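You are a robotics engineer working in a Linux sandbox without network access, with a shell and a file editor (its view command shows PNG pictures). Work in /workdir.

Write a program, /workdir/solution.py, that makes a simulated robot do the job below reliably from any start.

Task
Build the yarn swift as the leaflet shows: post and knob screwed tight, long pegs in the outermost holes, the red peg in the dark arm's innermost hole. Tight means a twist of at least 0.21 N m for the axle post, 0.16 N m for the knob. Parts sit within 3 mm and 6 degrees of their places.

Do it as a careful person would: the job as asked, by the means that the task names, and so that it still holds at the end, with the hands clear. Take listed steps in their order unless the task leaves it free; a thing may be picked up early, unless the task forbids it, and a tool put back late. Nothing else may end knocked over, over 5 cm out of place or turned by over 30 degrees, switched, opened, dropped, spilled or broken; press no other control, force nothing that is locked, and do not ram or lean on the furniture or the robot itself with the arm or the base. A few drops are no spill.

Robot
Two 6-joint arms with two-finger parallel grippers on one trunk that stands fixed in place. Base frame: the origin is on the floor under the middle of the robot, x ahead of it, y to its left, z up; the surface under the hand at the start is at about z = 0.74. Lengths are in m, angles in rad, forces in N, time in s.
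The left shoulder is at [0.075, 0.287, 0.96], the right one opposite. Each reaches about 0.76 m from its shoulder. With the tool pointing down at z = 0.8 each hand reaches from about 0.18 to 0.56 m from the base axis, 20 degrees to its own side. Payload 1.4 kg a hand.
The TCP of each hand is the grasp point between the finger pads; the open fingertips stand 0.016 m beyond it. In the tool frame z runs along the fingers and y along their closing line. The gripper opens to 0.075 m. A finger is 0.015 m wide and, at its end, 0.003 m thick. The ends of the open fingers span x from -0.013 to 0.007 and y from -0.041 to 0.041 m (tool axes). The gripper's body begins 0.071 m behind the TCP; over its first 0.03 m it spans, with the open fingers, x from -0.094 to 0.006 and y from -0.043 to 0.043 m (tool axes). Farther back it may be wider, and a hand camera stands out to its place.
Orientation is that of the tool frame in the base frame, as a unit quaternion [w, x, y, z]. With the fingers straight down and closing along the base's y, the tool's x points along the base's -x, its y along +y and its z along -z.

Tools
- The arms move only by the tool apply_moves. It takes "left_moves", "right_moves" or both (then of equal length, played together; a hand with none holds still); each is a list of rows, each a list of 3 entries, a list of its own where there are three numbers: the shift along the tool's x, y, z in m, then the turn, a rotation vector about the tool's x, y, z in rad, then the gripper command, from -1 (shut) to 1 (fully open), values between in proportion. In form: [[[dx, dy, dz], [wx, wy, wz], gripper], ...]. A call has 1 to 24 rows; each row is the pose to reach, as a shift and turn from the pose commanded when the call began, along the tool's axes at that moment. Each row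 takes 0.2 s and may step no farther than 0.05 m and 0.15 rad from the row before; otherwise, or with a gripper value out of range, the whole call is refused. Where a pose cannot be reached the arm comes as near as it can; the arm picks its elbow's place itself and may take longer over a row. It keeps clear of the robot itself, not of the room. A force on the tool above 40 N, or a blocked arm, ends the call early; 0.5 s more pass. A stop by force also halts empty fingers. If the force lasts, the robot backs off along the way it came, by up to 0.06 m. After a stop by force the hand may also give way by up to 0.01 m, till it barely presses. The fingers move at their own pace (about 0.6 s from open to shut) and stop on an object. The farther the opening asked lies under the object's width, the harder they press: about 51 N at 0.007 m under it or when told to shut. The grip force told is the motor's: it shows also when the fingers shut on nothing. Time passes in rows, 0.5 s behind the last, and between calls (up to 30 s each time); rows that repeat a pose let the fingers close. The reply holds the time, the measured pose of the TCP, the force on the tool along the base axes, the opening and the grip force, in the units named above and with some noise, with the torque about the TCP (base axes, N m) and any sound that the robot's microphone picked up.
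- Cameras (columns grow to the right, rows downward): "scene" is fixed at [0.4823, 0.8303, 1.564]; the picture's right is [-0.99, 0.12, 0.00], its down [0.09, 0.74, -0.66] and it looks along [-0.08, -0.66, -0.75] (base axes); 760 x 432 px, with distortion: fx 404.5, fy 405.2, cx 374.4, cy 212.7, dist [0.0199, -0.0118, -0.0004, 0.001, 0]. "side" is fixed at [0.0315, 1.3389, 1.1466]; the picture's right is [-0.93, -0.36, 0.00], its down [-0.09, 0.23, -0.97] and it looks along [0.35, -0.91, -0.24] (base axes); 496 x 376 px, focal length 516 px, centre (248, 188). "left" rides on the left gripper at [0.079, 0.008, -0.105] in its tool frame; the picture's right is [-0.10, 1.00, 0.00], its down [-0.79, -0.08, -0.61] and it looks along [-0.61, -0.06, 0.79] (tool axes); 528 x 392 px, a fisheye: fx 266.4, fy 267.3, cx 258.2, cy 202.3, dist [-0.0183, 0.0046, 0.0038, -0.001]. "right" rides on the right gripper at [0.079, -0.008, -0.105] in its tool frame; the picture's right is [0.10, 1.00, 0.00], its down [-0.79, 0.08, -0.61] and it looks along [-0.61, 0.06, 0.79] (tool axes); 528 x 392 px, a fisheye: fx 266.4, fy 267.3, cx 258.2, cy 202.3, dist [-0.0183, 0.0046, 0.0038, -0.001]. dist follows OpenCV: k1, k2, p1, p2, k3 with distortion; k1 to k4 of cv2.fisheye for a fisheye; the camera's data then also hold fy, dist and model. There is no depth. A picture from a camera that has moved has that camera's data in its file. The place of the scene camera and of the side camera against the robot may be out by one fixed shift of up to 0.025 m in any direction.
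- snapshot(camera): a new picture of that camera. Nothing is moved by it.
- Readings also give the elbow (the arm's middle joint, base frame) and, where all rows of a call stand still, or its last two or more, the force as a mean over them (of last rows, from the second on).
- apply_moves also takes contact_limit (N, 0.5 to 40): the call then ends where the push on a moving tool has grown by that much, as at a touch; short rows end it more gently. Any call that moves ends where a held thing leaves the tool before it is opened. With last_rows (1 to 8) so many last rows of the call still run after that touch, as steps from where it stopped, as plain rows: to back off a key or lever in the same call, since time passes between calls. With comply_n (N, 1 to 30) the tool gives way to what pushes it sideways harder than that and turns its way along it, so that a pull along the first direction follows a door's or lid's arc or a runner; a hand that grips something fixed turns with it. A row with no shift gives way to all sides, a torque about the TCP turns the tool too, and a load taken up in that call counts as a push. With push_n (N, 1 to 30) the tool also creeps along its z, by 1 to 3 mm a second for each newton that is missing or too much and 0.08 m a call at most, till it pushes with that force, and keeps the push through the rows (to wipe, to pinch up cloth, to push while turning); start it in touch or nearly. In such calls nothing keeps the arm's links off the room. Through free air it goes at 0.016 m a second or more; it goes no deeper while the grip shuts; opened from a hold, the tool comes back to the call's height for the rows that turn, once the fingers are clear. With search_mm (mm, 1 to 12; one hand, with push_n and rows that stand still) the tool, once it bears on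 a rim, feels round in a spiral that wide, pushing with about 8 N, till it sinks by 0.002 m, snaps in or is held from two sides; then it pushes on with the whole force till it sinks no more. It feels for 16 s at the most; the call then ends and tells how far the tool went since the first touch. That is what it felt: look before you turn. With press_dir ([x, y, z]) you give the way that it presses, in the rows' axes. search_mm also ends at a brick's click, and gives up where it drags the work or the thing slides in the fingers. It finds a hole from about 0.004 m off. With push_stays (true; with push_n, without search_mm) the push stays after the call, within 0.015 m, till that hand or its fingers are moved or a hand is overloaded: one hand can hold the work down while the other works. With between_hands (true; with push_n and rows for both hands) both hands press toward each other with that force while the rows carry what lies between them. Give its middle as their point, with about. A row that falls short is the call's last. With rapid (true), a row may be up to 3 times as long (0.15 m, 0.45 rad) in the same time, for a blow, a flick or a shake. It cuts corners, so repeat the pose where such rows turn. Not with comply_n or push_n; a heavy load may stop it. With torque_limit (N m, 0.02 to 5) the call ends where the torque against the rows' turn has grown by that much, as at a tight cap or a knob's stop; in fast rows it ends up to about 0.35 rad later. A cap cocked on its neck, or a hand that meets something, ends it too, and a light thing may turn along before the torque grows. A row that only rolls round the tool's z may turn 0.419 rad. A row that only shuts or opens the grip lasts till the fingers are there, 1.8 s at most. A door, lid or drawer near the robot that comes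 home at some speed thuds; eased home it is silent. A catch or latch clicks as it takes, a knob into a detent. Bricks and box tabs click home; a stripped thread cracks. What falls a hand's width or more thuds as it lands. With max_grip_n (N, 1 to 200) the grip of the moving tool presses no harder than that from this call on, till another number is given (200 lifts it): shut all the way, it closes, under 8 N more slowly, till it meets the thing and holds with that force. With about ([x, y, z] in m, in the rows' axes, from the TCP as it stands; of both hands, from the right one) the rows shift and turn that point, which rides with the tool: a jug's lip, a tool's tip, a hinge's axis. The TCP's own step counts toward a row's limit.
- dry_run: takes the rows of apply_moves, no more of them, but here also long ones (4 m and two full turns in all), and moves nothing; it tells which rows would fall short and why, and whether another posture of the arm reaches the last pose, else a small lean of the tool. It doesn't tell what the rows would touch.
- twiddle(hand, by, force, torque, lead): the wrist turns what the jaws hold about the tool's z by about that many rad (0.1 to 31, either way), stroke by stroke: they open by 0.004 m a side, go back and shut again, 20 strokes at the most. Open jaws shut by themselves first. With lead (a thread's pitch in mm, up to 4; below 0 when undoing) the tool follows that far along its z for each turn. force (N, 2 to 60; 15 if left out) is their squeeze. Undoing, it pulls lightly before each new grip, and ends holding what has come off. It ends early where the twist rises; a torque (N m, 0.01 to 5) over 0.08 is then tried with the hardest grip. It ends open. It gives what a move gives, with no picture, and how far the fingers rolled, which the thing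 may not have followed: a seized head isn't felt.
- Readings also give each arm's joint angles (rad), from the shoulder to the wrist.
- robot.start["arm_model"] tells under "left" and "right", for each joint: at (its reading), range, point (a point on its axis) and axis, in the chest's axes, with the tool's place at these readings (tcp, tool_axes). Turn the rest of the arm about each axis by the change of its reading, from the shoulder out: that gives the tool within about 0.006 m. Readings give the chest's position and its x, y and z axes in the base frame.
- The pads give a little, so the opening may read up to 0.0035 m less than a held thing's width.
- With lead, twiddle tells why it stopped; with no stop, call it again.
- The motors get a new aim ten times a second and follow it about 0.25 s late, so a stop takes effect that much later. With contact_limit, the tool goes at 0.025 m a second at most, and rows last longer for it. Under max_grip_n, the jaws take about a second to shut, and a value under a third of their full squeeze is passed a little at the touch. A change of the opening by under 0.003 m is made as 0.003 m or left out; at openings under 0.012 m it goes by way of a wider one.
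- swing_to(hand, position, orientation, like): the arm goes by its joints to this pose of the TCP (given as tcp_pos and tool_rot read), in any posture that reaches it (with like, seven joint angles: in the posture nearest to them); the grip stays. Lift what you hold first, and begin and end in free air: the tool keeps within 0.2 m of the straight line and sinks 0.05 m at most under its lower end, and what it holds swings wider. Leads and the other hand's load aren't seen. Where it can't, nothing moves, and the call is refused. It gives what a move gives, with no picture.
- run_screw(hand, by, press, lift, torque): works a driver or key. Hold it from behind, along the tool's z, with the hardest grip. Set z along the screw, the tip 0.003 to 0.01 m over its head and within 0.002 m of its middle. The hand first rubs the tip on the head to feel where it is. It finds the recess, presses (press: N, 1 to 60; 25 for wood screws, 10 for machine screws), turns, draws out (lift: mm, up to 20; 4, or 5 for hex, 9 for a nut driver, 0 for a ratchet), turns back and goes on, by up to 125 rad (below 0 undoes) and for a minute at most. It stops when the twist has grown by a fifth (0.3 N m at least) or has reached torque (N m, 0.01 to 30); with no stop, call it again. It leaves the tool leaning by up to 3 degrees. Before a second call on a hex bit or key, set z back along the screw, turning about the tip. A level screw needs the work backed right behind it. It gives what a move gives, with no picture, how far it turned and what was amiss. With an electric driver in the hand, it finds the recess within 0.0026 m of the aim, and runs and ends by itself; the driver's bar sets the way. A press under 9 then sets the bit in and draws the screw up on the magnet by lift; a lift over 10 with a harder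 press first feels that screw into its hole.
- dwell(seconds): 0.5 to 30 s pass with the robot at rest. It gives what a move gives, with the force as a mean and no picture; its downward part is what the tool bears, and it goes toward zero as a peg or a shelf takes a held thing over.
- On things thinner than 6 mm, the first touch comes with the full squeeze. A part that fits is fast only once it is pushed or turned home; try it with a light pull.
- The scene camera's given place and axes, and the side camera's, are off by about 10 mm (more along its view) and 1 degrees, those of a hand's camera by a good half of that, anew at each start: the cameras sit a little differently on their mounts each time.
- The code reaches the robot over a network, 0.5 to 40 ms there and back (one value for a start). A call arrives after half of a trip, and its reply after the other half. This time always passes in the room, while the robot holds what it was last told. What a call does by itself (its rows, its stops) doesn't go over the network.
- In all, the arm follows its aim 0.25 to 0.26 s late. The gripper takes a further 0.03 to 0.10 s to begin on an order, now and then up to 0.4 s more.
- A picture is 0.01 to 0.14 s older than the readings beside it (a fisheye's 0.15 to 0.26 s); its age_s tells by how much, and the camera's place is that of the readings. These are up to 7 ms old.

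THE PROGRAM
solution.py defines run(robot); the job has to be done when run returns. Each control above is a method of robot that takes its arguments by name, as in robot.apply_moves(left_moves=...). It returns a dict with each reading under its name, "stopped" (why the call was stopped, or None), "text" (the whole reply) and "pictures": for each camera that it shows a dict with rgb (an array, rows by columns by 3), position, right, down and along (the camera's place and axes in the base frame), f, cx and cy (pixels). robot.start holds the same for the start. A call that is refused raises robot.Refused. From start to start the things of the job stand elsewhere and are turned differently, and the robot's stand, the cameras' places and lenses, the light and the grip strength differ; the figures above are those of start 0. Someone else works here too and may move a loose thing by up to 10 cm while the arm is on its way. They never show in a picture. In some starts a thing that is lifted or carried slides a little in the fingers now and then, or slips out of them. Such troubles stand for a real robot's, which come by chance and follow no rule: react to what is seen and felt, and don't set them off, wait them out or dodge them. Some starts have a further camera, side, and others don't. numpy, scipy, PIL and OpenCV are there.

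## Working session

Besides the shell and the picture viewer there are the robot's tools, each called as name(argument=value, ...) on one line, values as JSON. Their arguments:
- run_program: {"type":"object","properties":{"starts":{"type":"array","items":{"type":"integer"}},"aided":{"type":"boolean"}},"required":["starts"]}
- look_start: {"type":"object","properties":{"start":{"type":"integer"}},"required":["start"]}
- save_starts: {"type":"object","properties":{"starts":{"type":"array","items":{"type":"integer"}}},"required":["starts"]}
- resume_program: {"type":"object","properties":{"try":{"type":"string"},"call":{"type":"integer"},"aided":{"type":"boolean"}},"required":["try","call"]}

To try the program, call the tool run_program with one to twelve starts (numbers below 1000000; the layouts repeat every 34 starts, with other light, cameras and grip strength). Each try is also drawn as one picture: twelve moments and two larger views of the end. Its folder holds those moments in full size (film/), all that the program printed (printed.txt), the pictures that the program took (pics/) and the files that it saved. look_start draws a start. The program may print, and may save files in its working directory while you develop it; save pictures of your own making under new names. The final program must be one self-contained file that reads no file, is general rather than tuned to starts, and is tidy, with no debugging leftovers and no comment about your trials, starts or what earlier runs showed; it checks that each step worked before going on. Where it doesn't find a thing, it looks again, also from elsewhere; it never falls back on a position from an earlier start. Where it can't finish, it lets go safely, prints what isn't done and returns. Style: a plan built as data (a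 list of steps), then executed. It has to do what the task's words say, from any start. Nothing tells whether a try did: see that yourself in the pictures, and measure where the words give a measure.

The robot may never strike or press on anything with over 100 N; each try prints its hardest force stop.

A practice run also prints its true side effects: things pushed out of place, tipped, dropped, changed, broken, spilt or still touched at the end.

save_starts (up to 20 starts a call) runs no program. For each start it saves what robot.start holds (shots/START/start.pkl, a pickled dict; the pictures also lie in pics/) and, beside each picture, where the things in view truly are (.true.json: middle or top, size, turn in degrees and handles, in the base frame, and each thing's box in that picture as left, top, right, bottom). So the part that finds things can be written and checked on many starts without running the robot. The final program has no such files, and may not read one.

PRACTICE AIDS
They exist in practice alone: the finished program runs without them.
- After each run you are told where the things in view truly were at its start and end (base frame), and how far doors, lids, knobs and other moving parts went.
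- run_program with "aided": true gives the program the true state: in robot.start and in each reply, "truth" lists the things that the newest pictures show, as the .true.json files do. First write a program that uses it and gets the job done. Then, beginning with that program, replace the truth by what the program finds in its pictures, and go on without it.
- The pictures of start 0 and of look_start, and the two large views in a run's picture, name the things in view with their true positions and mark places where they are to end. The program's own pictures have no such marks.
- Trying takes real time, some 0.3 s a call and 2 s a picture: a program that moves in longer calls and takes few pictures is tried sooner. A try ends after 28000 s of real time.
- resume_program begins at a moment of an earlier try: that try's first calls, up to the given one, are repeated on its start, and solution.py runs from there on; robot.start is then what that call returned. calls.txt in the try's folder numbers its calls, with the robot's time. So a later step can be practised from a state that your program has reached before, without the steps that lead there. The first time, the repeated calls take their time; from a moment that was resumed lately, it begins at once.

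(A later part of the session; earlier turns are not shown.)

```bash
cd /workdir && cat src/c_shapes.py src/d_view.py
```

```text
# ---------------------------------------------------------------- the parts' shapes

EDGE_SPACING = 3 * MM
# Colours against the table's: log blue/red, log green/red and log brightness.
Colour = namedtuple("Colour", "mean spread")
WOOD = Colour((-1.03, -0.44, -0.02), (0.13, 0.08, 0.45))
WALNUT = Colour((-0.8, -0.44, -0.45), (0.13, 0.08, 0.3))
MAPLE = Colour((-0.69, -0.28, 0.42), (0.1, 0.06, 0.35))
WHITE = Colour((-0.42, -0.19, 0.55), (0.1, 0.07, 0.3))
BLACK = Colour((-0.37, -0.18, -0.8), (0.14, 0.1, 0.4))
RED = Colour((-1.55, -1.28, -0.65), (0.35, 0.3, 0.5))
BLUE = Colour((0, 0, -0.1), (0.12, 0.08, 0.5))
LYING = spins(1, PI / 2)
# A way to rest on the table: the pose over the middle of the footprint, the footprint's length
# (0 for a round one) and width, and two heights between which the part fills it.
Stance = namedtuple("Stance", "pose length width heights")


class Shape:
    """Edges to look for and solids to avoid. The origin is the middle of the underside."""

    def __init__(self, colour):
        self.colour = colour
        self.edges, self.flanks, self.heads, self.solids, self.balls = [], [], [], [], []

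    def line(self, start, end, face, other_face):
        count = max(2, int(norm(end - start) / EDGE_SPACING))
        for share in (np.arange(count) + 0.5) / count:
            self.edges.append([start + share * (end - start), unit(end - start), face, other_face])

    def ring(self, centre, radius, face, is_hole=False):
        count = max(10, int(2 * PI * radius / EDGE_SPACING))
        for turn in spins(2, np.arange(count) * 2 * PI / count):
            self.edges.append([centre + radius * turn[:, 0], turn[:, 1], face,
                               face if is_hole else turn[:, 0]])

    def finish(self):
        self.edges, self.solids, self.balls = map(np.array, (self.edges, self.solids, self.balls))
        top = (self.solids[:, 2] + self.solids[:, 5]).max()
        sides = (np.abs(self.solids[:, :2]) + self.solids[:, 3:5]).max(0)
        self.bounds = np.r_[0, 0, top / 2, sides, top / 2, 0]

    def seen_from(self, eye):
        """Points on the edges that face the eye, their ways, outward sides and outline flags."""
        points, ways, face, other_face = self.edges.transpose(1, 0, 2)
        first, second = (((eye - points) * n).sum(1) > 0 for n in (face, other_face))
        kept = first | second
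        found = [(points[kept], ways[kept], (face + other_face)[kept], (first ^ second)[kept])]
        for radius, low, high in self.flanks:
            if radius < norm(eye[:2]):
                heights = strung(low * Z, high * Z, EDGE_SPACING)[1:-1]
                for sign in (1, -1):
                    angle = math.atan2(eye[1], eye[0]) + sign * math.acos(radius / norm(eye[:2]))
                    out = spins(2, angle)[:, 0] + 0 * heights
                    found.append((heights + radius * out, Z + 0 * out, out,
                                  np.full(len(out), radius > 4 * MM)))
        for radius, height in self.heads:
            sight = unit(eye - height * Z)
            across, angles = unit(np.cross(Z, sight)), np.linspace(0.2, PI - 0.2, 8)[:, None]
            out = np.cos(angles) * across + np.sin(angles) * np.cross(sight, across)
            found.append((height * Z + radius * out, np.cross(sight, out), out, np.ones(8, bool)))
        return [np.concatenate(column) for column in zip(*found)]


def hidden_by(solids, eye, points, slack=0.4 * MM):
    """Which lines of sight pass through one of the solids."""
    ray = points - eye
    ray = np.where(np.abs(ray) < 1e-9, 1e-9, ray)
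    hidden = np.zeros(len(points), bool)
    for solid in solids:
        start = eye - solid[:3]
        a, b = (slack - solid[3:6] - start) / ray, (solid[3:6] - slack - start) / ray
        enter, leave = np.minimum(a, b).max(1), np.maximum(a, b).min(1)
        if solid[6]:
            square, cross = (ray[:, :2] ** 2).sum(1), ray[:, :2] @ start[:2]
            root = np.sqrt(np.maximum(
                0, cross ** 2 - square * (start[:2] @ start[:2] - (solid[6] - slack) ** 2)))
            enter = np.maximum(enter, (-cross - root) / square)
            leave = np.minimum(leave, (-cross + root) / square)
        hidden |= (enter < leave) & (enter < 1) & (leave > 0)
    return hidden


class Bar(Shape):
    """A bar along x with a half-lap notch in its top (1), its underside (-1) or neither."""
    round = False

    def __init__(self, colour, length, width, height, notch=0, holes=(), stud=0.0):
        super().__init__(colour)
        self.length, self.width, self.height = length, width, height
        end, side, middle = length / 2, width / 2, height / 2
        cut = [(side, height), (side, middle), (-side, middle), (-side, height)] if notch else []
        profile = [(-end, 0), (end, 0), (end, height)] + cut + [(-end, height)]
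        if notch < 0:
            profile = [(-x, height - z) for x, z in profile]
        corners = np.array([(x, 0, z) for x, z in profile])
        faces = unit(np.cross(Y, np.roll(corners, -1, 0) - corners))
        for i, corner in enumerate(corners):
            self.line(corner - side * Y, corner + side * Y, faces[i - 1], faces[i])
            for way in (Y, -Y):
                self.line(corners[i - 1] + side * way, corner + side * way, faces[i - 1], way)
        for x, radius in holes:
            self.ring(x * X + (middle if notch > 0 and x == 0 else height) * Z, radius, Z, True)
        self.solids = [(0, 0, middle, end, side, middle, 0)]
        if notch:
            self.solids = [(sign * (end + side) / 2, 0, middle, (end - side) / 2, side, middle, 0)
                           for sign in (1, -1)]
            self.solids.append((0, 0, middle - notch * middle / 2, end, side, middle / 2, 0))
        if stud:
            self.solids.append((0, 0, stud / 2, 4 * MM, 4 * MM, stud / 2, 4 * MM))
        for y in (side - middle, middle - side):
            self.balls += [(x, y, middle, middle) for x in strung([middle - end], [end - middle], 0.02)[:, 0]]
        self.stances = [Stance(frame(), length, width, (2 * MM, height - 2 * MM))]
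        self.finish()


class Turned(Shape):
    """A part that is round about z: sections of radius, lower and upper end; a ball as head."""
    round = True

    def __init__(self, colour, sections, hole=0.0, head=0.0):
        super().__init__(colour)
        self.height = sections[-1][2] + 2 * head
        for radius, low, high in sections:
            self.flanks.append((radius, low, high))
            self.solids.append((0, 0, (low + high) / 2, radius, radius, (high - low) / 2, radius))
            if radius > 4 * MM:
                self.ring(low * Z, radius, -Z)
            if radius > 4 * MM and not head:
                self.ring(high * Z, radius, Z)
            size = min(radius, (high - low) / 2)
            rim = spins(2, np.arange(8 if size < radius else 1) * PI / 4)[..., 0] * (radius - size)
            for height in np.unique(strung([low + size], [high - size], 0.012)):
                self.balls += [(x, y, height, size) for x, y, _ in rim]
        if hole:
            self.ring(self.height * Z, hole, Z, True)
        if head:
            self.heads.append((head, self.height - head))
            self.balls.append((0, 0, self.height - head, head))
            self.solids.append((0, 0, self.height - head) + (0.75 * head,) * 4)
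        radius, low, high = max(sections)
        self.width, self.body = 2 * radius, (low, high)
        self.stances = [Stance(frame(), 0, self.width, (low + MM, high - MM))]
        if self.height > self.width:
            self.stances.append(Stance(frame((-(low + high) / 2, 0, radius), LYING), high - low,
                                       self.width, (0.6 * radius, 1.4 * radius)))
        self.finish()


OUTER_HOLE, INNER_HOLE = 0.19, 0.075
ARM_HOLES = [(0, 4.5 * MM)] + [(sign * x, 5 * MM) for sign in (1, -1) for x in (OUTER_HOLE, 0.16, 0.13)]
BASE = Bar(WOOD, 0.3, 0.04, 0.024, 1, stud=0.036)
FOOT = Bar(WOOD, 0.3, 0.04, 0.024, -1, [(0, 4.5 * MM)])
DARK_ARM = Bar(WALNUT, 0.42, 0.032, 0.02, 1, ARM_HOLES + [(INNER_HOLE, 5 * MM)])
LIGHT_ARM = Bar(MAPLE, 0.42, 0.032, 0.02, -1, ARM_HOLES)
HOLDER = Bar(WOOD, 0.27, 0.05, 0.022)
WASHER = Turned(WHITE, [(0.02, 0, 0.008)], 4.5 * MM)
KNOB = Turned(BLACK, [(0.0167, 0, 0.02)], 4 * MM)
POST = Turned(WOOD, [(0.015, 0, 0.045), (0.0038, 0.045, 0.0945)])
LONG_PEG = Turned(WOOD, [(0.0045, 0, 0.017), (0.008, 0.017, 0.102)], head=0.0075)
RED_PEG = Turned(RED, [(0.0045, 0, 0.017), (0.008, 0.017, 0.052)], head=0.0075)


# ---------------------------------------------------------------- pictures

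Match = namedtuple("Match", "colour pixels normals flows rows reach shifts strength weights outline")


def sample(image, pixels, beyond=None):
    pixels = pixels.astype(np.float32)
    border = cv2.BORDER_REPLICATE if beyond is None else cv2.BORDER_CONSTANT
    return cv2.remap(image, pixels[..., 0], pixels[..., 1], cv2.INTER_LINEAR,
                     borderMode=border, borderValue=beyond or 0)


def tones_of(image):
    red, green, blue = np.log(image + 6.0).transpose(2, 0, 1)
    return np.dstack([blue - red, green - red, (red + green + blue) / 3]).astype(np.float32)


def table_tone(picture):
    tones = tones_of(cv2.blur(picture["rgb"], (5, 5))).reshape(-1, 3)
    tones = tones[tones[:, 2] > 3.6]
    return np.median(tones[tones[:, 0] > np.percentile(tones[:, 0], 97) - 0.15], 0)


class Fingers:
    """The fingers' outline, which tells how the camera sits on the hand."""
    colour = Colour((-0.39, -0.19, -0.85), (0.16, 0.1, 0.45))

    def __init__(self, side, gap):
        self.signs = (-side, side)
        self.outlines = [(outline + gap / 2 * Y) * [1, sign, 1]
                         for outline, sign in zip(FINGER_OUTLINES, self.signs)]

    def seen_from(self, eye):
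        found = []
        for outline, sign in zip(self.outlines, self.signs):
            for start, end in zip(outline[:5], outline[1:6]):
                points = strung(start, end, EDGE_SPACING)[1:-1]
                points = points[points[:, 2] > -0.045]
                ways = unit(end - start) + 0 * points
                found.append((points, ways, sign * np.cross(eye - points, ways),
                              np.ones(len(points), bool)))
        return [np.concatenate(column) for column in zip(*found)]


class View:
    """A picture from the fisheye on a hand, with the robot's own body masked out."""

    def __init__(self, picture, arm, other_arm):
        self.arm, self.joints, self.camera = arm, arm.joints, arm.camera.pose
        self.image = cv2.GaussianBlur(picture["rgb"].astype(np.float32), (0, 0), 0.6)
        self.tones = tones_of(self.image) - arm.table_tone
        self.focal = np.array([picture["f"], picture["fy"]])
        self.centre = np.array([picture["cx"], picture["cy"]])
        self.lens = np.r_[np.asarray(picture["dist"])[3::-1], 1]
        self.fingers = Fingers(arm.side, arm.gap)
        self.robot_balls = np.r_[other_arm.balls(), arm.balls()[-4:]]
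        self.maps = {}
        self.mask_robot()

    def project(self, points):
        """Pixels of points given in the camera's frame."""
        radius = norm(points[..., :2]) + 1e-12
        angle = np.minimum(np.arctan2(radius, points[..., 2]), 1.5)
        scale = angle * np.polyval(self.lens, angle ** 2) / radius
        return points[..., :2] * scale[..., None] * self.focal + self.centre

    def mask_robot(self):
        height, width = self.image.shape[:2]
        clear = np.zeros((height, width), np.uint8)
        cv2.circle(clear, self.centre.astype(int).tolist(), 262, 1, -1)
        clear[:3] = clear[:, :3] = clear[:, -3:] = clear[-3:] = 0
        from_tool = inv(self.arm.camera.local)
        feet = []
        for outline in self.fingers.outlines:
            points = np.concatenate([np.linspace(a, b, 6) for a, b in zip(outline, outline[1:])])
            pixels = self.project(apply(from_tool, points)).round().astype(np.int32)
            cv2.fillPoly(clear, [pixels], 0)
            cv2.polylines(clear, [pixels], True, 0, 7)
            feet.append(pixels[[0, -1]])
        (left, top), right = np.min(feet, (0, 1)), np.max(feet, (0, 1))[0]
        clear[top - 4:, left - 12:right + 12] = 0
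        clear[top + 30:] = 0
        centres = apply(inv(self.arm.camera.pose), self.robot_balls[:, :3])
        sizes = self.focal[0] * 1.3 * (self.robot_balls[:, 3] + 0.006) / norm(centres)
        for pixel, size in zip(self.project(centres), sizes):
            cv2.circle(clear, pixel.astype(int).tolist(), int(size), 0, -1)
        self.clear = clear.astype(np.float32)

    def distance(self, points):
        """How far off the points are, counted the farther the more of them are masked."""
        local = apply(inv(self.camera), points)
        return norm(local).mean() / (0.01 + sample(self.clear, self.project(local)[None], 0).mean())

    def likeness(self, colour):
        if colour not in self.maps:
            away = (self.tones - np.float32(colour.mean)) / np.float32(colour.spread)
            self.maps[colour] = 1 / (1 + ((away ** 2).sum(2) / 4) ** 3)
        return self.maps[colour]

    def match(self, shape, pose, screens, spread, limit):
        """Looks for a shape's edges across their expected places.

        spread is the covariance of the pose against the camera and limit the widest search in
        pixels. The rows of the result tell how far each edge shifts for a twist of the shape.
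        """
        camera = self.arm.camera.pose
        to_camera = inv(camera) @ pose
        points, ways, outward, outline = shape.seen_from(inv(to_camera)[:3, 3])
        pixels = self.project(apply(to_camera, points))
        kept = sample(self.clear, pixels[None], 0)[0] > (-1 if shape is self.fingers else 0.9)
        for solids, to_screen in screens:
            if kept.any():
                kept[kept] = ~hidden_by(solids, apply(to_screen, camera[:3, 3]),
                                        apply(to_screen @ pose, points[kept]))
        if kept.sum() < 6:
            return None
        points, ways, outward, outline, pixels = (
            column[kept] for column in (points, ways, outward, outline, pixels))
        slopes = (self.project(apply(to_camera, points)[:, None] + 1e-5 * camera[:3, :3])
                  - pixels[:, None]) / 1e-5
        tangents, outs = (np.einsum("ij,ijk->ik", v @ pose[:3, :3].T, slopes) for v in (ways, outward))
        normals = unit(tangents[:, ::-1] * [-1, 1])
        normals *= np.where((normals * outs).sum(1) < 0, -1, 1)[:, None]
        flows = np.concatenate([slopes, np.cross((points @ pose[:3, :3].T)[..., None], slopes, axis=1)], 1)
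        rows = np.einsum("ijk,ik->ij", flows, normals)
        reach = np.minimum(limit, 1.7 + 3 * np.sqrt(np.abs((rows @ spread * rows).sum(1))))
        shifts, strength = self.edges_near(pixels, normals, reach, outline, shape.colour)
        weights = np.minimum(1, norm(tangents) * EDGE_SPACING / 3) * (outline | (reach < 4.5))
        return Match(shape.colour, pixels, normals, flows, rows, reach, shifts, strength, weights, outline)

    def inside(self, colour):
        return 0.65 * self.likeness(colour) + 0.35 * (1 - self.likeness(BLUE))

    def contrast(self, match, twists, blur):
        """For each twist, how well the outline would part the shape's colour from the rest."""
        chosen = np.flatnonzero(match.outline)[::2]
        if not len(chosen):
            return 0
        pixels = match.pixels[chosen] + np.tensordot(twists, match.flows[chosen], (1, 1))
        inside = cv2.GaussianBlur(self.inside(match.colour), (0, 0), blur)
        step = blur * match.normals[chosen]
        return 2 * (sample(inside, pixels - step) - sample(inside, pixels + step)) @ match.weights[chosen]

    def edges_near(self, pixels, normals, reach, outline, colour):
        """Signed distances along the normals to the best edge, and its strength (0: none)."""
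        half = math.ceil(2 * reach.max()) + 4
        places = np.arange(-half, half + 1) / 2
        across = pixels[:, None] + places[:, None] * normals[:, None]
        profile = sample(self.image, across)
        slope = norm(profile[:, 4:-2] - profile[:, 2:-4]) / (3 + 0.025 * norm(profile).mean(1))[:, None]
        inside = sample(self.inside(colour), across)
        leaves = 0.1 + np.maximum(0, inside[:, :-8] - inside[:, 8:])
        places, middle = places[4:-4], slope[:, 1:-1]
        peaks = (middle >= slope[:, :-2]) & (middle >= slope[:, 2:]) & (middle > 1)
        peaks &= np.abs(places) <= reach[:, None]
        score = peaks * np.sqrt(middle) * np.exp(-0.6 * (places / reach[:, None]) ** 2)
        best = (score * np.where(outline[:, None], leaves, 1)).argmax(1)
        before, at, after = (slope[np.arange(len(best)), best + i] for i in range(3))
        fine = np.clip((before - after) / np.minimum(before - 2 * at + after, -1e-6), -1, 1)
        return places[best] + fine / 4, at * peaks.any(1)
```

```bash
cd /workdir && cat src/e_world.py src/f_find.py
```

```text
# ---------------------------------------------------------------- what is believed to be where

def spread(shift, turn):
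    """Six standard deviations from those of the shift in mm and the turn in degrees."""
    return np.r_[np.broadcast_to(shift, 3) * MM, np.broadcast_to(turn, 3) * DEG]


ANYWHERE = spread(30, 20)
ON_TABLE = spread((np.inf, np.inf, 0.1), (0.05, 0.05, np.inf))
# What all edges of a part in one picture may be off by together.
PICTURE_BIAS = np.diag(spread(0.15, 0.06) ** 2)


class Arm:
    """An arm's readings, and the errors that lie between them and its true pose."""
    # Rows: stand (shift, turn); then by joint: zero, give under torque, backlash, passing slack.
    USUAL = np.array([spread(0, (0, -0.75, 0)), np.zeros(6), DEG * np.array([0, 0.06, 0.05, 0.4, 0.7, 0]),
                      DEG * np.array([-0.11, -0.03, -0.03, 0, 0, 0]), np.zeros(6)])
    DOUBT = np.array([spread(10, 0.35), spread(6, 2.8), DEG * np.array([0, 0.03, 0.04, 0.3, 0.4, 0]),
                      spread(0.8, 0.04), spread(1.2, 0.13)])

    def __init__(self, name):
        self.name, self.side = name, SIDES[name]
        self.parent, self.state = None, self.USUAL
        self.joints, self.drift = None, np.zeros(6)
        self.gap, self.table_tone, self.camera = FULL_GAP, None, None

    def correct(self, step):
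        self.state = self.state + step.reshape(5, 6)

    def stand(self):
        pivot = frame((0.06, 0.3 * self.side, 0.9))
        return nudge(pivot, self.state[0]) @ inv(pivot)

    def true_joints(self, joints):
        _, zero, give, backlash, slack = self.state
        return joints + zero + give * gravity_torques(self.side, joints) + backlash * self.drift + slack

    def tool_at(self, joints):
        return self.stand() @ forward(self.side, self.true_joints(joints))[0]

    def joints_for(self, tools):
        """Joint readings that put the true tool at these frames, and the stretch it takes."""
        joints, stretch = backward(self.side, inv(self.stand()) @ tools)
        return 2 * joints - self.true_joints(joints), stretch

    @property
    def pose(self):
        return self.tool_at(self.joints)

    def jacobian(self, size):
        by_joint = joint_jacobian(self.side, self.true_joints(self.joints))
        matrix = np.zeros((6, size))
        matrix[:, self.span] = np.hstack([
            carry((0.06, 0.3 * self.side, 0.9), self.pose[:3, 3]), by_joint,
            by_joint * gravity_torques(self.side, self.joints), by_joint * self.drift, by_joint])
        return matrix

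    def balls(self, joints=None, gap=None):
        """Balls that fill the hand and then the links, for one posture or many."""
        joints = self.joints if joints is None else joints
        tools, points, _ = forward(self.side, self.true_joints(joints))
        hand = hand_balls(self.gap if gap is None else gap)
        centres = np.concatenate([apply(tools, hand[:, :3]), along_links(points, LINK_BALLS)], -2)
        radii = np.r_[hand[:, 3], [radius for _, _, radius in LINK_BALLS]]
        return np.concatenate([apply(self.stand(), centres), 0 * centres[..., :1] + radii[:, None]], -1)


class Body:
    """A part or a camera. Its state is its pose in its parent: an arm, a part or the room."""

    def __init__(self, name, shape=None, parent=None, local=None):
        self.name, self.shape, self.parent, self.state = name, shape, parent, local

    @property
    def local(self):
        return self.state

    @property
    def pose(self):
        return self.parent.pose @ self.state if self.parent else self.state

    @property
    def root(self):
        return self.parent.root if isinstance(self.parent, Body) and self.parent.shape else self

    def correct(self, step):
        if self.state is not None:
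            self.state = nudge(self.state, step)

    def jacobian(self, size):
        matrix = np.zeros((6, size))
        matrix[:, self.span] = np.eye(6)
        if self.parent is None:
            return matrix
        outer = self.parent.pose
        return both(outer) @ matrix + carry(outer[:3, 3], apply(outer, self.state[:3, 3])) @ self.parent.jacobian(size)


class World:
    """A Kalman filter over both arms, their cameras and all parts."""

    def __init__(self, shapes):
        self.arms = {name: Arm(name) for name in SIDES}
        self.parts = {name: Body(name, shape) for name, shape in shapes.items()}
        self.members, self.cov, self.random = [], np.zeros((0, 0)), np.random.default_rng(0)
        for arm in self.arms.values():
            arm.camera = Body("camera", parent=arm, local=MOUNTS[arm.side])
            self.enrol(arm, Arm.DOUBT.ravel())
            self.enrol(arm.camera, spread((4, 4, 5.5), 0.4))
        for part in self.parts.values():
            self.enrol(part, ANYWHERE)

    def enrol(self, member, doubt):
        member.span = slice(len(self.cov), len(self.cov) + len(doubt))
        self.members.append(member)
        self.cov = linalg.block_diag(self.cov, np.diag(doubt ** 2))

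    def known(self):
        return [part for part in self.parts.values() if part.root.state is not None]

    def other(self, arm):
        return next(other for other in self.arms.values() if other is not arm)

    def held_by(self, arm):
        return next((part for part in self.parts.values() if part.parent is arm), None)

    def remember(self):
        return self.cov.copy(), [(member.parent, member.state) for member in self.members]

    def recall(self, memory):
        self.cov = memory[0].copy()
        for member, (parent, state) in zip(self.members, memory[1]):
            member.parent, member.state = parent, state

    def correct(self, step):
        for member in self.members:
            member.correct(step[member.span])

    def move_arm(self, arm, joints):
        """Takes new joint readings; the slack seen at the old ones fades with the way gone."""
        change = joints - (joints if arm.joints is None else arm.joints)
        arm.joints, arm.drift = joints, np.clip(arm.drift + change / 0.003, -1, 1)
        kept = np.exp(-np.abs(change) / 0.15 - norm(change) / 1.5 - 0.01)
        slack = np.arange(arm.span.stop - 6, arm.span.stop)
        arm.state = arm.state * np.r_[np.ones((4, 6)), [kept]]
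        self.cov[slack] *= kept[:, None]
        self.cov[:, slack] *= kept
        self.cov[slack, slack] += Arm.DOUBT[4] ** 2 * (1 - kept ** 2)

    def revisit(self, view):
        """Takes an arm back, in thought, to where a picture was taken."""
        if view.arm.joints is not view.joints:
            self.move_arm(view.arm, view.joints)

    def forget(self, part):
        part.parent = part.state = None

    def put(self, part, parent, local, doubt):
        """Forgets what was known of a part and starts from a new guess."""
        part.parent, part.state = parent, local
        self.cov[part.span] = self.cov[:, part.span] = 0
        self.loosen(part, doubt)

    def loosen(self, part, doubt):
        self.cov[part.span, part.span] += np.diag(doubt ** 2)

    def attach(self, part, parent):
        """Lets a part ride on another parent from where it is now."""
        size, pose = len(self.cov), part.pose
        change, rows = np.eye(size), part.jacobian(size)
        if parent is not None:
            rows = both(parent.pose).T @ (rows - carry(parent.pose[:3, 3], pose[:3, 3]) @ parent.jacobian(size))
            pose = inv(parent.pose) @ pose
        change[part.span] = rows
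        part.parent, part.state, self.cov = parent, pose, change @ self.cov @ change.T

    def pin(self, part, local, doubt):
        """Takes it as measured that a part has this pose in its parent, where doubt is finite."""
        used = np.isfinite(doubt)
        index = np.arange(part.span.start, part.span.stop)[used]
        gain = self.cov[:, index] @ np.linalg.inv(self.cov[np.ix_(index, index)] + np.diag(doubt[used] ** 2))
        self.correct(gain @ offset(part.local, local)[used])
        self.cov = self.cov - gain @ self.cov[index]

    def against(self, part, other):
        """Jacobian of a part's twist against another member, in the room's axes."""
        size = len(self.cov)
        return part.jacobian(size) - carry(other.pose[:3, 3], part.pose[:3, 3]) @ other.jacobian(size)

    def matches(self, view, targets, limit):
        screens = [([SHELF], frame())] + [(part.shape.solids, inv(part.pose)) for part in self.known()]
        found = {}
        for target in targets:
            link = self.against(target, view.arm.camera)
            shape, hiding = (view.fingers, []) if target is view.arm else (target.shape, screens)
            match = view.match(shape, target.pose, hiding, link @ self.cov @ link.T, limit)
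            if match:
                found[target] = match, link
        return found

    def rough_fit(self, view, found):
        """Searches at random for the best step in those ways in which the doubt spans pixels."""
        links = np.vstack([link for _, link in found.values()])
        values, vectors = np.linalg.eigh(links @ self.cov @ links.T)
        steps = self.cov @ links.T @ vectors[:, values > 1e-10] / np.sqrt(values[values > 1e-10])
        effects = [match.rows @ link @ steps / math.sqrt(len(match.rows)) for match, link in found.values()]
        _, sizes, ways = np.linalg.svd(np.vstack(effects), full_matrices=False)
        steps = steps @ ways[sizes > min(1.0, sizes[0] / 2)][:10].T
        mean, scatter = np.zeros(steps.shape[1]), 1.5 * np.eye(steps.shape[1])
        for blur in (6, 4, 3, 2):
            draws = self.random.multivariate_normal(mean, scatter, 1200)
            scores = sum(view.contrast(match, draws @ (link @ steps).T, blur) for match, link in found.values())
            best = draws[np.argsort(0.25 * (draws ** 2).sum(1) - scores)[:25]]
            mean, scatter = best[:10].mean(0), np.cov(best.T) + 0.02 * scatter
        return steps @ mean

    def fit(self, view, targets):
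        """Corrects the belief by the targets' edges, searching ever closer to them."""
        total, limit, final = np.zeros(len(self.cov)), 7.0, None
        found = self.matches(view, targets, 10.0)
        if any(np.median(match.reach) > 7 for match, _ in found.values()):
            total = self.rough_fit(view, found)
            self.correct(total)
        while found := self.matches(view, targets, limit):
            links = np.vstack([link for _, link in found.values()])
            shared, start = self.cov @ links.T, total
            for _ in range(3):
                terms = [self.weigh(match, link @ (total - start)) for match, link in found.values()]
                weight = linalg.block_diag(*[term[0] for term in terms])
                blend = np.linalg.inv(np.eye(len(links)) + weight @ links @ shared)
                total = shared @ blend @ (np.concatenate([term[1] for term in terms]) + weight @ links @ total)
            self.correct(total - start)
            final = shared @ blend @ weight @ shared.T
            if limit <= 2:
                break
            limit = max(2.0, 0.7 * max(match.reach.max() for match, _ in found.values()))
        if final is not None:
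            self.cov = self.cov - (final + final.T) / 2
        view.camera = view.arm.camera.pose

    @staticmethod
    def weigh(match, twist):
        """Information in a match about the twist, and its pull, with outliers toned down."""
        misses = match.shifts - match.rows @ twist
        scale = np.maximum(0.8, match.reach / 2.5)
        weights = match.weights * (match.strength > 0) / (1 + (misses / scale) ** 2) ** 2 / scale ** 2
        information = match.rows.T @ (match.rows * weights[:, None])
        soften = np.linalg.inv(np.eye(6) + information @ PICTURE_BIAS)
        return soften @ information, soften @ match.rows.T @ (weights * misses)

    def support(self, view, targets):
        """For the targets in view: the share of their outline that is there, and its length."""
        shares = {}
        for target, (match, _) in self.matches(view, targets, 2.0).items():
            hit = (match.strength > 0) & (np.abs(match.shifts) < 1.2)
            ways = unit(match.rows[:, :3]) * np.sqrt(match.weights * match.outline)[:, None]
            weakest = linalg.eigvalsh(ways[hit].T @ ways[hit] + 1.5 * np.eye(3), ways.T @ ways + 1.5 * np.eye(3))[0]
            length = (ways ** 2).sum()
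            shares[target] = min((ways[hit] ** 2).sum() / (length + 1e-9), 1.3 * weakest), length
        return shares


# ---------------------------------------------------------------- finding parts on the table

CELL = 5 * MM
GRID = np.stack(np.meshgrid(np.arange(0, 1, CELL), np.arange(-0.8, 1, CELL), [TABLE], indexing="ij"), -1)[:, :, 0]
LOOKALIKES = {BASE: [FOOT, HOLDER], FOOT: [BASE, HOLDER]}
LONG_PEGS = [f"long peg {number}" for number in (1, 2, 3, 4)]
IN_HOLDER = {name: frame((0.055 * (slot - 2), 0, 0.005)) for slot, name in enumerate(["red peg"] + LONG_PEGS)}
HALF_TURN = frame(axes=spins(2, PI))


def from_above(view, height, *images):
    """What the images show at each cell of the grid, taken at some height over the table."""
    pixels = view.project(apply(inv(view.camera), GRID + height * Z))
    return [sample(image * view.clear, pixels, 0) for image in images]


def colour_at(view, colour, points):
    return sample(view.likeness(colour) * view.clear, view.project(apply(inv(view.camera), points))[None], 0)[0]


def guesses(views, shape, stance, count):
    """Poses at which a stance's footprint is filled with the shape's colour and ringed by table."""
    sums = 1e-3
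    for view in views:
        layers = np.array([from_above(view, height, view.likeness(shape.colour), view.likeness(BLUE), 1)
                           for height in stance.heights])
        clear = layers[:, 2].min(0)
        sums += np.array([layers[:, 0].min(0), layers[:, 1].max(0) * clear, clear]) / norm(GRID - view.camera[:3, 3]) ** 3
    filled, free = (sums[:2] / (sums[2] + 0.1)).astype(np.float32)
    half = math.ceil(max(stance.length, stance.width) / 2 / CELL) + 4
    cells = np.stack(np.meshgrid(*[np.arange(-half, half + 1) * CELL] * 2, [0], indexing="ij"), -1)[:, :, 0]
    solid = np.r_[0, 0, 0, (stance.length or stance.width) / 2, stance.width / 2, 1,
                  0 if stance.length else stance.width / 2]
    yaws = np.arange(0, PI, min(0.26, 0.028 / stance.length)) if stance.length else [0.0]
    scores = []
    for yaw in yaws:
        depth = distance_to(cells @ spins(2, yaw), solid) / CELL
        inside, ring = np.clip(-depth, 0, 1), np.clip(depth, 0, 1) * (depth < 2.6)
        inside, ring = inside / inside.sum(), ring / ring.sum()
        scores.append(cv2.filter2D(filled, -1, inside - ring) + cv2.filter2D(free, -1, 0.6 * ring - 1.5 * inside))
    best, found = np.max(scores, 0), []
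    while len(found) < count and best.max() > 0.5:
        cell = np.unravel_index(best.argmax(), best.shape)
        yaw = yaws[np.argmax([score[cell] for score in scores])]
        found.append(frame(GRID[cell], spins(2, yaw)))
        best[distance_to((GRID - GRID[cell]) @ spins(2, yaw), solid) < 0.012] = 0
    return found


def overlap(shape, pose, other):
    """How deep a shape lies in a part; below zero if they are apart."""
    centres = apply(inv(other.pose) @ pose, shape.balls[:, :3])
    return max((shape.balls[:, 3] - distance_to(centres, solid)).max() for solid in other.shape.solids)


def lay(world, part, stance):
    """Takes it as known that a part rests on the table in this stance."""
    footprint = part.pose @ inv(stance.pose)
    world.attach(part, None)
    world.pin(part, frame((*footprint[:2, 3], TABLE), spins(2, heading(footprint))) @ stance.pose, ON_TABLE)


def evidence(world, view, part):
    """Edges and colours that speak for a part's shape and pose, less those that are missing."""
    total = -3 * colour_at(view, BLUE, apply(part.pose, part.shape.balls[:, :3])).sum()
    for match, _ in world.matches(view, [part], 2.0).values():
        total += match.weights @ (np.minimum(1, match.strength / 2.5) * (np.abs(match.shifts) < 1.2) - 0.5)
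    return total


def fill_holder(world, views):
    """Puts the pegs in the holder, the red one at the end where red is seen."""
    holder, points = world.parts["holder"], apply(IN_HOLDER["red peg"], RED_PEG.balls[2:, :3])
    red = [max(colour_at(view, RED, apply(pose, points)).mean() for view in views)
           for pose in (holder.pose, holder.pose @ HALF_TURN)]
    if red[1] > red[0]:
        holder.state = holder.state @ HALF_TURN
    for name, seat in IN_HOLDER.items():
        if world.parts[name].state is None:
            world.put(world.parts[name], holder, seat, spread((0.3, 0.3, 0.1), (0.4, 0.4, 0)))
    return max(red) > 0.5


def try_guess(world, views, part, stance, footprint):
    """Fits a part from a guess. Tells whether the pictures bear it out, and how well."""
    others = [other for other in world.known() if other.root is not part]
    world.revisit(views[0])
    camera = views[0].arm.camera
    world.put(part, camera, inv(camera.pose) @ footprint @ stance.pose, spread(9, 8))
    lay(world, part, stance)
    for view in views:
        world.revisit(view)
        world.fit(view, [part])
    filled = part.name != "holder" or world.parts["red peg"].state is not None or fill_holder(world, views)
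    shares, merit = [(0, 1e-6)], 0
    for view in views:
        world.revisit(view)
        shares += world.support(view, [part]).values()
        merit += evidence(world, view, part)
    share, length = np.transpose(shares)
    borne_out = share @ length > 0.58 * length.sum() and length.max() > (12 if part.shape.round else 55)
    return filled and borne_out and all(overlap(part.shape, part.pose, other) < 3 * MM for other in others), merit


def find(world, views, part):
    """Looks anywhere on the table for a part whose place isn't known."""
    shape, before = part.shape, world.remember()
    for stance in shape.stances[::-1]:
        for footprint in guesses(views, shape, stance, 6):
            if any(overlap(shape, footprint @ stance.pose, other) > 0.01 for other in world.known()):
                continue
            spots = apply(footprint @ stance.pose, shape.balls[:, :3])
            nearest = sorted(views, key=lambda view: view.distance(spots))[:3]
            rivals = [(shape, footprint)] + [(other, footprint) for other in LOOKALIKES.get(shape, [])]
            if shape.round and stance.length:
                rivals.append((shape, footprint @ HALF_TURN))
            results = []
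            for part.shape, guess in rivals:
                fits, merit = try_guess(world, nearest, part, stance, guess)
                results.append((merit, fits and part.shape is shape, world.remember()))
                world.recall(before)
            part.shape = shape
            _, fits, memory = max(results, key=lambda result: result[0])
            if fits:
                world.recall(memory)
                return True
    return False
```

```bash
cd /workdir && cat src/g_space.py src/h_rig.py dev.py t4.py solution.py build.py
```

```text
# ---------------------------------------------------------------- free space and paths

FINGERS = 2 * len(FINGER_BALLS)
TRANSIT_MARGIN = 0.025
# How far the hand goes for a radian of each joint, roughly.
JOINT_REACH = np.array([0.5, 0.5, 0.4, 0.25, 0.25, 0.2])


class Room:
    """Where the table's top was seen. What lies beyond it counts as wall or leaflet."""

    def __init__(self):
        self.table = np.zeros(GRID.shape[:2], bool)
        self.map_edges()

    def add(self, view):
        blue, = from_above(view, 0, view.likeness(BLUE))
        self.table |= ndimage.binary_opening(blue > 0.5, iterations=2)

    def map_edges(self, parts=()):
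        table = self.table.copy()
        for part in parts:
            for solid in part.shape.solids:
                table |= distance_to(apply(inv(part.pose), GRID + 0.008 * Z), solid) < 0.012
        table = ndimage.binary_fill_holes(ndimage.binary_closing(table, iterations=4))
        x, y = GRID[..., 0], GRID[..., 1]
        near = (x < 0.5) & (y > -0.38) & (y < 0.58) | (x < 0.32) & (y > -0.42) & (y < 0.7)
        self.inland, self.roomy = (CELL * ndimage.distance_transform_edt(area) for area in (table, table | near))

    @staticmethod
    def read(distances, points):
        cells = ((points[..., :2] - GRID[0, 0, :2]) / CELL).round().astype(int)
        cells = np.clip(cells, 0, np.subtract(distances.shape, 1))
        return distances[cells[..., 0], cells[..., 1]]


class Space:
    """All that an arm and its load have to keep clear of."""

    def __init__(self, room, things, other_arm=None):
        self.room, self.things = room, things
        self.other_balls = other_arm and other_arm.balls()

    def plus(self, shape, pose):
        space = Space(self.room, self.things + [(shape, pose)])
        space.other_balls = self.other_balls
        return space

    def around(self, balls, enough=0.06):
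        """Distance of each ball from the parts, the robot's shelf and the room."""
        centres, radii = balls[..., :3], balls[..., 3]
        distance = np.minimum(distance_to(centres, SHELF), self.room.read(self.room.roomy, centres))
        for shape, pose in self.things:
            local = apply(inv(pose), centres)
            near = distance_to(local, shape.bounds) < np.minimum(distance, radii + enough)
            for solid in shape.solids if near.any() else ():
                distance[near] = np.minimum(distance[near], distance_to(local[near], solid))
        return np.minimum(distance - radii, enough)

    def clearance(self, arm, joints, gap=None, load=None, grazing=0.0):
        """Least distance to anything, for each posture. The fingers may graze the table."""
        balls = arm.balls(joints, gap)
        moving, own = balls[:, :-4], balls[:, -4:]
        free = np.r_[:len(moving[0]) - 5]
        if load:
            held = apply(arm.tool_at(joints) @ load.local, load.shape.balls[:, :3])
            held = np.concatenate([held, 0 * held[..., :1] + load.shape.balls[:, 3:]], -1)
            moving, free = np.concatenate([held, moving], 1), np.r_[:len(held[0]) + len(free)]
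        height = moving[..., 2] - moving[..., 3] - TABLE
        height[:, :FINGERS] += grazing
        least = [np.minimum(self.around(moving), height).min(1), apart(moving[:, free], own)]
        if self.other_balls is not None:
            least.append(apart(moving, self.other_balls[None, FINGERS // 2 - 1:]) - 0.012)
        return np.min(least, 0)


def apart(balls, others):
    between = norm(balls[:, :, None, :3] - others[:, None, :, :3])
    return (between - balls[:, :, None, 3] - others[:, None, :, 3]).min((1, 2))


def freedom(joints, stretch):
    """The angle that is left to the nearest joint limit or to the straight elbow."""
    limits = np.minimum(joints - LOWEST, HIGHEST - joints).min(-1)
    elbow = np.where(stretch < 1, np.arccos(np.clip(stretch, -1, 1)) / 3, -1)
    return np.minimum(np.minimum(limits, elbow), 2.5 - joints[..., 2])


def through(postures, spacing=0.012):
    legs = [np.linspace(a, b, 2 + int(norm((b - a) * JOINT_REACH) / spacing))[1:]
            for a, b in zip(postures, postures[1:])]
    return np.concatenate([postures[:1]] + legs)


def find_path(space, arm, goal, load, random):
    """Postures from the present one to the goal: straight, over the top, or by a detour."""
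    ends = np.array([arm.joints, goal])
    at_ends = space.clearance(arm, ends, load=load) - 2 * MM

    def raised(heights):
        joints = arm.joints_for(shifted(arm.tool_at(ends), np.outer(heights, Z)))[0]
        return np.clip(joints, LOWEST + [0.03, 0.03, 0.5, 0.03, 0.03, 0.03], HIGHEST - 0.03)

    def routes():
        yield ends
        for height in (0.03, 0.06, 0.1, 0.14):
            yield np.insert(ends, 1, raised([height, height]), 0)
        for attempt in range(150):
            tops = raised(random.uniform(0, 0.16, 2))
            middle = tops[0] + random.uniform(0, 1, 6) * (tops[1] - tops[0])
            middle += random.normal(0, 0.1 + attempt / 300, 6) * [1, 0.7, 0.7, 0.3, 0.2, 2]
            yield np.array([ends[0], tops[0], np.clip(middle, LOWEST + 0.03, HIGHEST - 0.03), tops[1], ends[1]])

    best = (-np.inf, None)
    for route in routes():
        path = through(route)
        gone = np.r_[0, np.cumsum(norm(np.diff(path, axis=0) * JOINT_REACH))]
        margin = np.minimum(at_ends[0] + 0.15 * gone, at_ends[1] + 0.15 * (gone[-1] - gone))
        margin = np.minimum(margin, TRANSIT_MARGIN)
        spare = (space.clearance(arm, path[::3], load=load) - margin[::3]).min()
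        if spare > best[0] and path[:, 2].max() < max(2.5, ends[:, 2].max() + 0.01):
            clearance = space.clearance(arm, path, load=load)
            spare = (clearance - margin).min()
            if spare >= 0:
                return path
            if spare > best[0] and clearance.min() > min(0.008, at_ends.min()):
                best = spare, path
    if best[1] is None:
        raise Trouble(f"no free way for the {arm.name} arm")
    return best[1]


# ---------------------------------------------------------------- talking to the robot

ROWS_PER_CALL = 24


class Rig:
    """Moves the arms in terms of their true poses and keeps the belief up with the readings."""

    def __init__(self, robot, world):
        self.robot, self.world = robot, world
        self.aims, self.openings = {}, dict.fromkeys(world.arms.values(), FULL_GAP)
        self.take(robot.start)
        for arm in world.arms.values():
            self.aims[arm] = forward(arm.side, arm.joints)[0]

    def take(self, reply):
        self.reply = reply
        for arm in self.world.arms.values():
            joints = np.delete(self.reading(arm, "joint angles"), 2)
            # The position of the TCP is read more finely than the joints are.
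            slopes = joint_jacobian(arm.side, joints)[:3]
            miss = self.reading(arm, "tcp_pos") - forward(arm.side, joints)[0][:3, 3]
            joints += slopes.T @ np.linalg.solve(slopes @ slopes.T + 0.04 * np.eye(3), miss)
            self.world.move_arm(arm, joints)
            arm.gap = float(self.reading(arm, "finger_gap"))

    def reading(self, arm, name):
        return np.array(self.reply[f"{arm.name}_{name}"])

    def call(self, control, **arguments):
        try:
            self.take(getattr(self.robot, control)(**arguments))
        except self.robot.Refused as refusal:
            raise Trouble(f"{control} was refused: {refusal}") from refusal
        return self.reply

    def picture(self, arm):
        picture = self.robot.snapshot(camera=arm.name)["pictures"][arm.name]
        return View(picture, arm, self.world.other(arm))

    def resync(self, arm):
        self.aims[arm] = forward(arm.side, arm.joints)[0]

    def send(self, arm, aims, **options):
        """Plays frames, given as the tool is read, as rows. Tells whether all were played."""
        for first in range(0, len(aims), ROWS_PER_CALL):
            batch = aims[first:first + ROWS_PER_CALL]
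            steps = inv(self.aims[arm]) @ batch
            grip = 2 * self.openings[arm] / FULL_GAP - 1
            rows = [[step[:3, 3].tolist(), rotvec(step).tolist(), grip] for step in steps]
            reply = self.call("apply_moves", **{f"{arm.name}_moves": rows}, **options)
            self.aims[arm] = batch[-1]
            if reply["stopped"] or "out of reach" in reply["text"]:
                self.resync(arm)
                return False
        return True

    def follow(self, arm, path, speed=1.0):
        """Goes along postures, easing in and out."""
        tools = forward(arm.side, path)[0]
        steps = inv(tools[:-1]) @ tools[1:]
        rows = np.r_[0, np.cumsum(np.maximum(norm(steps[:, :3, 3]) / 0.04, norm(rotvec(steps)) / 0.12) + 1e-9)]
        count = math.ceil(rows[-1] / speed) + 2
        pace = np.minimum(np.minimum(np.arange(count) + 1, np.arange(count)[::-1] + 1), 3).cumsum()
        places = np.r_[pace, pace[-1]] / pace[-1] * rows[-1]
        joints = np.stack([np.interp(places, rows, column) for column in path.T], -1)
        if not self.send(arm, forward(arm.side, joints)[0]):
            raise Trouble(f"the {arm.name} arm was stopped on its way")
        lag = offset(self.aims[arm], forward(arm.side, arm.joints)[0])
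        if norm(lag[:3]) > 0.012 or norm(lag[3:]) > 2.5 * DEG:
            self.resync(arm)
import sys; sys.path.insert(0,'/workdir')
import swift as S
from swift import *
import json,glob,pickle,time
from mont import mont
np.set_printoptions(precision=3,suppress=True,linewidth=220)
def things(s):
    th={}
    for f in glob.glob(f'/workdir/shots/{s%34}/pics/*.true.json'):
        for t in json.load(open(f))['things']: th[(t['name'],tuple(t['centre']))]=t
    return list(th.values())
NAMES={'swift base':'base','cross foot':'foot','dark arm':'dark arm','light arm':'light arm','peg holder':'holder','knob':'knob','axle post':'post','short peg':'red peg'}
SHAPES={'base':BASE,'foot':FOOT,'dark arm':DARK_ARM,'light arm':LIGHT_ARM,'holder':HOLDER,'knob':KNOB,'post':POST,'red peg':RED_PEG,'washer 1':WASHER,'washer 2':WASHER,**{f'long peg {i}':LONG_PEG for i in (1,2,3,4)}}
def truthposes(th):
    out={}; k={'glide washer':0,'long peg':0}
    for t in sorted(th,key=lambda t:t['centre'][0]):
        n=t['name']; c=t['centre']; y=np.radians(t['yaw'])
        if n in k: k[n]+=1; name=n.replace('glide ','')+f' {k[n]}'
        elif n in NAMES: name=NAMES[n]
        else: continue
        if n=='axle post' and t['tilt']>45: T=frame(c,rot(Z*y)@LYING)@frame((0,0,-.047))
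        else: T=frame((c[0],c[1],t['foot_top_z'][0]),rot(Z*(y+(PI/2 if n=='peg holder' else 0))))
        out[name]=T
    return out
def shots(run):
    L=pickle.load(open(run+'/log.pkl','rb')); out=[]; last=None
    for l in L:
        if 'left_tcp_pos' in l[2]: last=l[2]
        if l[0]=='snapshot': out.append((l[1]['camera'],last,l[2]['pic']))
    return out
def q6(r,h): return np.delete(r[h+'_joint angles'],2)
def draw(w,v,k=2,targets=None,mask=True):
    im=np.clip(v.image*(0.6+0.4*v.clear[...,None] if mask else 1),0,255).astype(np.uint8)
    im=cv2.resize(im[...,::-1],None,fx=k,fy=k,interpolation=cv2.INTER_CUBIC)
    for t,(m,_) in w.matches(v,targets or w.known(),2.0).items():
        for p,ok in zip(m.pixels,(m.strength>0)&(np.abs(m.shifts)<1.2)): cv2.circle(im,tuple(np.round(((p+.5)*k-.5)*16).astype(int).tolist()),10,(0,255,0) if ok else (0,0,255),-1,cv2.LINE_AA,4)
    return im
class Log:
    """robot proxy that records calls"""
    def __init__(s,robot):
        s.r=robot; s.Refused=robot.Refused; s.start=robot.start; s.log=[('start',{},{k:v for k,v in robot.start.items() if k!='pictures'})]; s.n=0
        s.log[0][2]['pictures']={k:s.pack(v) for k,v in robot.start.get('pictures',{}).items() if k in SIDES}
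    def pack(s,p): return dict(p,rgb=cv2.imencode('.png',p['rgb'])[1])
    def __getattr__(s,name):
        f=getattr(s.r,name)
        def g(**k):
            s.n+=1
            try: r=f(**k)
            except s.Refused as e: s.log.append((name,k,{'refused':str(e)})); raise
            e=dict(r); e['pictures']={c:s.pack(p) for c,p in (r.get('pictures') or {}).items()}; s.log.append((name,k,e)); return r
        return g
    def save(s): pickle.dump(s.log,open('log.pkl','wb'))
def unpack(e):
    e=dict(e); e['pictures']={c:dict(p,rgb=cv2.imdecode(p['rgb'],1)) for c,p in e.get('pictures',{}).items()}; return e
class Replay:
    class Refused(Exception): pass
    def __init__(s,run): s.log=pickle.load(open(run+'/log.pkl','rb')); s.start=unpack(s.log[0][2]); s.n=0
    def __getattr__(s,name):
        def g(**k):
            s.n+=1; n,kk,e=s.log[s.n]; assert n==name,(s.n,n,name)
            if 'refused' in e: raise s.Refused(e['refused'])
            return unpack(e)
        return g
def mmdeg(t): return np.round(t*([1000]*3+[57.3]*3),1)
from dev import *
def analyse(w,views):
    for v in views:
        w.revisit(v); w.fit(v,[v.arm]); v.mask_robot(); w.fit(v,w.known())
        for n in ('holder','light arm','dark arm','base','foot'):
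            if w.parts[n].state is None: find(w,[v],w.parts[n])
    first=[(p.name,p.pose) for p in w.known()]
    for v in views: w.revisit(v); w.fit(v,w.known())
    for p in w.parts.values(): w.forget(p)
    for n in ['holder','light arm','dark arm','base','foot','knob','washer 1','washer 2','post']: find(w,views,w.parts[n])
    for v in views: w.revisit(v); w.fit(v,w.known())
    return first
for run in sys.argv[1:]:
    s=int(run.split('start')[1]); R=Replay(run); TP=truthposes(things(s)); w=World(SHAPES); t0=time.time(); views=[]
    rig=Rig(R,w)
    for a in w.arms.values(): a.table_tone=table_tone(R.start['pictures'][a.name])
    for n,k,e in R.log[1:]:
        if n=='snapshot': a=w.arms[k['camera']]; views.append(View(unpack(e)['pictures'][a.name],a,w.other(a)))
        elif 'refused' not in e: rig.take(e)
    first=analyse(w,views)
    err=lambda name,pose: min(norm(pose[:3,3]-T[:3,3]) for n,T in TP.items() if SHAPES[n] is SHAPES[name])
    f=lambda L:' '.join(f'{n[:2]}{err(n,P)*1000:.0f}'+('!!!' if err(n,P)>.02 else '') for n,P in L if 'long' not in n)
    print(s,f'{time.time()-t0:.1f}s',f(first),'|',f([(p.name,p.pose) for p in w.known()]),'| missing',[n for n,p in w.parts.items() if p.state is None],flush=True)
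    ims=[]
    for v in views: w.revisit(v); w.fit(v,w.known()); ims.append(draw(w,v,1))
    room=Room(); [room.add(v) for v in views]; room.map_edges(w.known())
    m=np.dstack([room.table*255,(room.inland>0)*200,np.clip(room.roomy*2000,0,255)]).astype(np.uint8)[::-1,::-1]; ims.append(cv2.resize(m,None,fx=1.45,fy=1.45))
    mont(ims,f'v/d{s}.png',4,.9)
import sys; sys.path.insert(0,'/workdir')
from dev import *
def run(robot):
    L=Log(robot); w=World(SHAPES); rig=Rig(L,w); rng=np.random.default_rng(0)
    try:
        a=w.arms['left']; q=a.joints_for(frame((.38,.15,.88),tool_axes(-.3)))[0]; rig.follow(a,through([a.joints,q]))
        for j,st in ((0,.002),(1,.002),(2,.002),(3,.003),(4,.003),(5,.003)):
            qa=q.copy(); out=[]
            for d in [1]*6+[-1]*10+[1]*4:
                qa[j]+=d*st; rig.send(a,forward(1,qa[None])[0]); out.append((qa[j]-q[j],a.joints[j]-q[j]))
            print(j,'aim',(np.array(out)[:,0]*1000).round(0)); print('  got',(np.array(out)[:,1]*1000).round(1),((a.joints-q)*1000).round(1))
        T0=forward(1,q)[0]; now=lambda: forward(1,a.joints)[0]
        for mode in ('plain','iter','dither','jdither'):
            E=[]
            for k in range(8):
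                T=shifted(T0,rng.uniform(-1,1,3)*[.004,.004,0]); rig.send(a,np.array([shifted(T0,Z*.02+rng.normal(size=3)*.004)]))
                rows=[shifted(T,Z*z) for z in (.012,.006,.002,0)]
                if mode=='dither': rows+=[shifted(T,r*np.array([np.cos(i*PI/2),np.sin(i*PI/2),0])) for i,r in enumerate(np.linspace(.004,0,16))]
                if mode=='jdither':
                    qt=backward(1,T)[0]; rows+=list(forward(1,qt+np.outer(np.linspace(1,0,12)*(-1)**np.arange(12),[.008,.008,-.01,.015,.015,.015]))[0])
                rig.send(a,np.array(rows)); e=[offset(T,now())]
                if mode=='iter':
                    for i in range(4): rig.send(a,np.array([nudge(rig.aims[a],-0.8*e[-1])])); e.append(offset(T,now()))
                E.append(e)
            E=np.array(E)
            for i in range(E.shape[1]): print(mode,i,'mean',mmdeg(E[:,i].mean(0)),'std',mmdeg(E[:,i].std(0)))
        for i in range(4): rig.call('dwell',seconds=1); print(mmdeg(offset(T,now())),rig.reply['left_joint angles'],rig.reply['left_tcp_pos'])
    finally: L.save()
import glob,sys
src=''.join(open(f).read() for f in sorted(glob.glob('/workdir/src/[a-z]_*.py')))
open('/workdir/swift.py','w').write(src)
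if 'final' in sys.argv: open('/workdir/solution.py','w').write(src)
```

```bash
cd /workdir && git add -A src dev.py build.py >/dev/null 2>&1; git commit -qm "core" 2>&1 | tail -1; ls; ls runs; ls start0 start0/pics; cat mont.py; ls v | head -50
```

```text
bash: line 115: git: command not found
__pycache__
build.py
dev.py
e1.py
e10.py
e11.py
e2.py
e3.py
e4.py
e5.py
e6.py
e7.py
e8.py
e9.py
exp
k0.py
lay.py
mont.py
old
pics
runs
shots
solution.py
src
start0
swift.py
t1.py
t2.py
t3.py
t4.py
t5.py
tab.py
v
003_start14
004_start0
005_start14
006_start0
007_start9
008_start0
008_start2
008_start7
009_start0
009_start11
009_start14
009_start16
009_start18
009_start21
009_start28
009_start3
009_start31
009_start6
010_start34
start0:
pics

start0/pics:
000_left.json
000_left.png
000_right.json
000_right.png
000_scene.json
000_scene.png
000_side.json
000_side.png
import cv2,sys,numpy as np,os
def mont(ims,out,cols=3,scale=1.0,names=None):
    L=[]
    for i,im in enumerate(ims):
        n=None
        if isinstance(im,str): n=os.path.basename(im); im=cv2.imread(im)
        if names: n=names[i]
        if scale!=1: im=cv2.resize(im,None,fx=scale,fy=scale,interpolation=cv2.INTER_CUBIC if scale>1 else cv2.INTER_AREA)
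        im=im.copy()
        if n: cv2.putText(im,str(n),(4,14),0,0.5,(0,255,255),1)
        L.append(im)
    H=max(i.shape[0] for i in L);W=max(i.shape[1] for i in L)
    L=[cv2.copyMakeBorder(i,0,H-i.shape[0],0,W-i.shape[1],0) for i in L]
    while len(L)%cols: L.append(np.zeros_like(L[0]))
    cv2.imwrite(out,np.vstack([np.hstack(L[i:i+cols]) for i in range(0,len(L),cols)]))
if __name__=='__main__':
    mont(sys.argv[4:],sys.argv[1],int(sys.argv[2]),float(sys.argv[3]))
a.png
b.png
ba0.pkl
ba2.pkl
ba7.pkl
d0.png
d1.png
d10.png
d11.png
d12.png
d13.png
d14.png
d15.png
d16.png
d17.png
d18.png
d19.png
d2.png
d20.png
d21.png
d22.png
d23.png
d24.png
d25.png
d26.png
d27.png
d28.png
d29.png
d3.png
d30.png
d31.png
d32.png
d33.png
d4.png
d5.png
d6.png
d7.png
d8.png
d9.png
fingers.pkl
lay0.png
lay1.png
leaf.png
o0
o2
o7
scenes0.png
scenes1.png
scenes2.png
```

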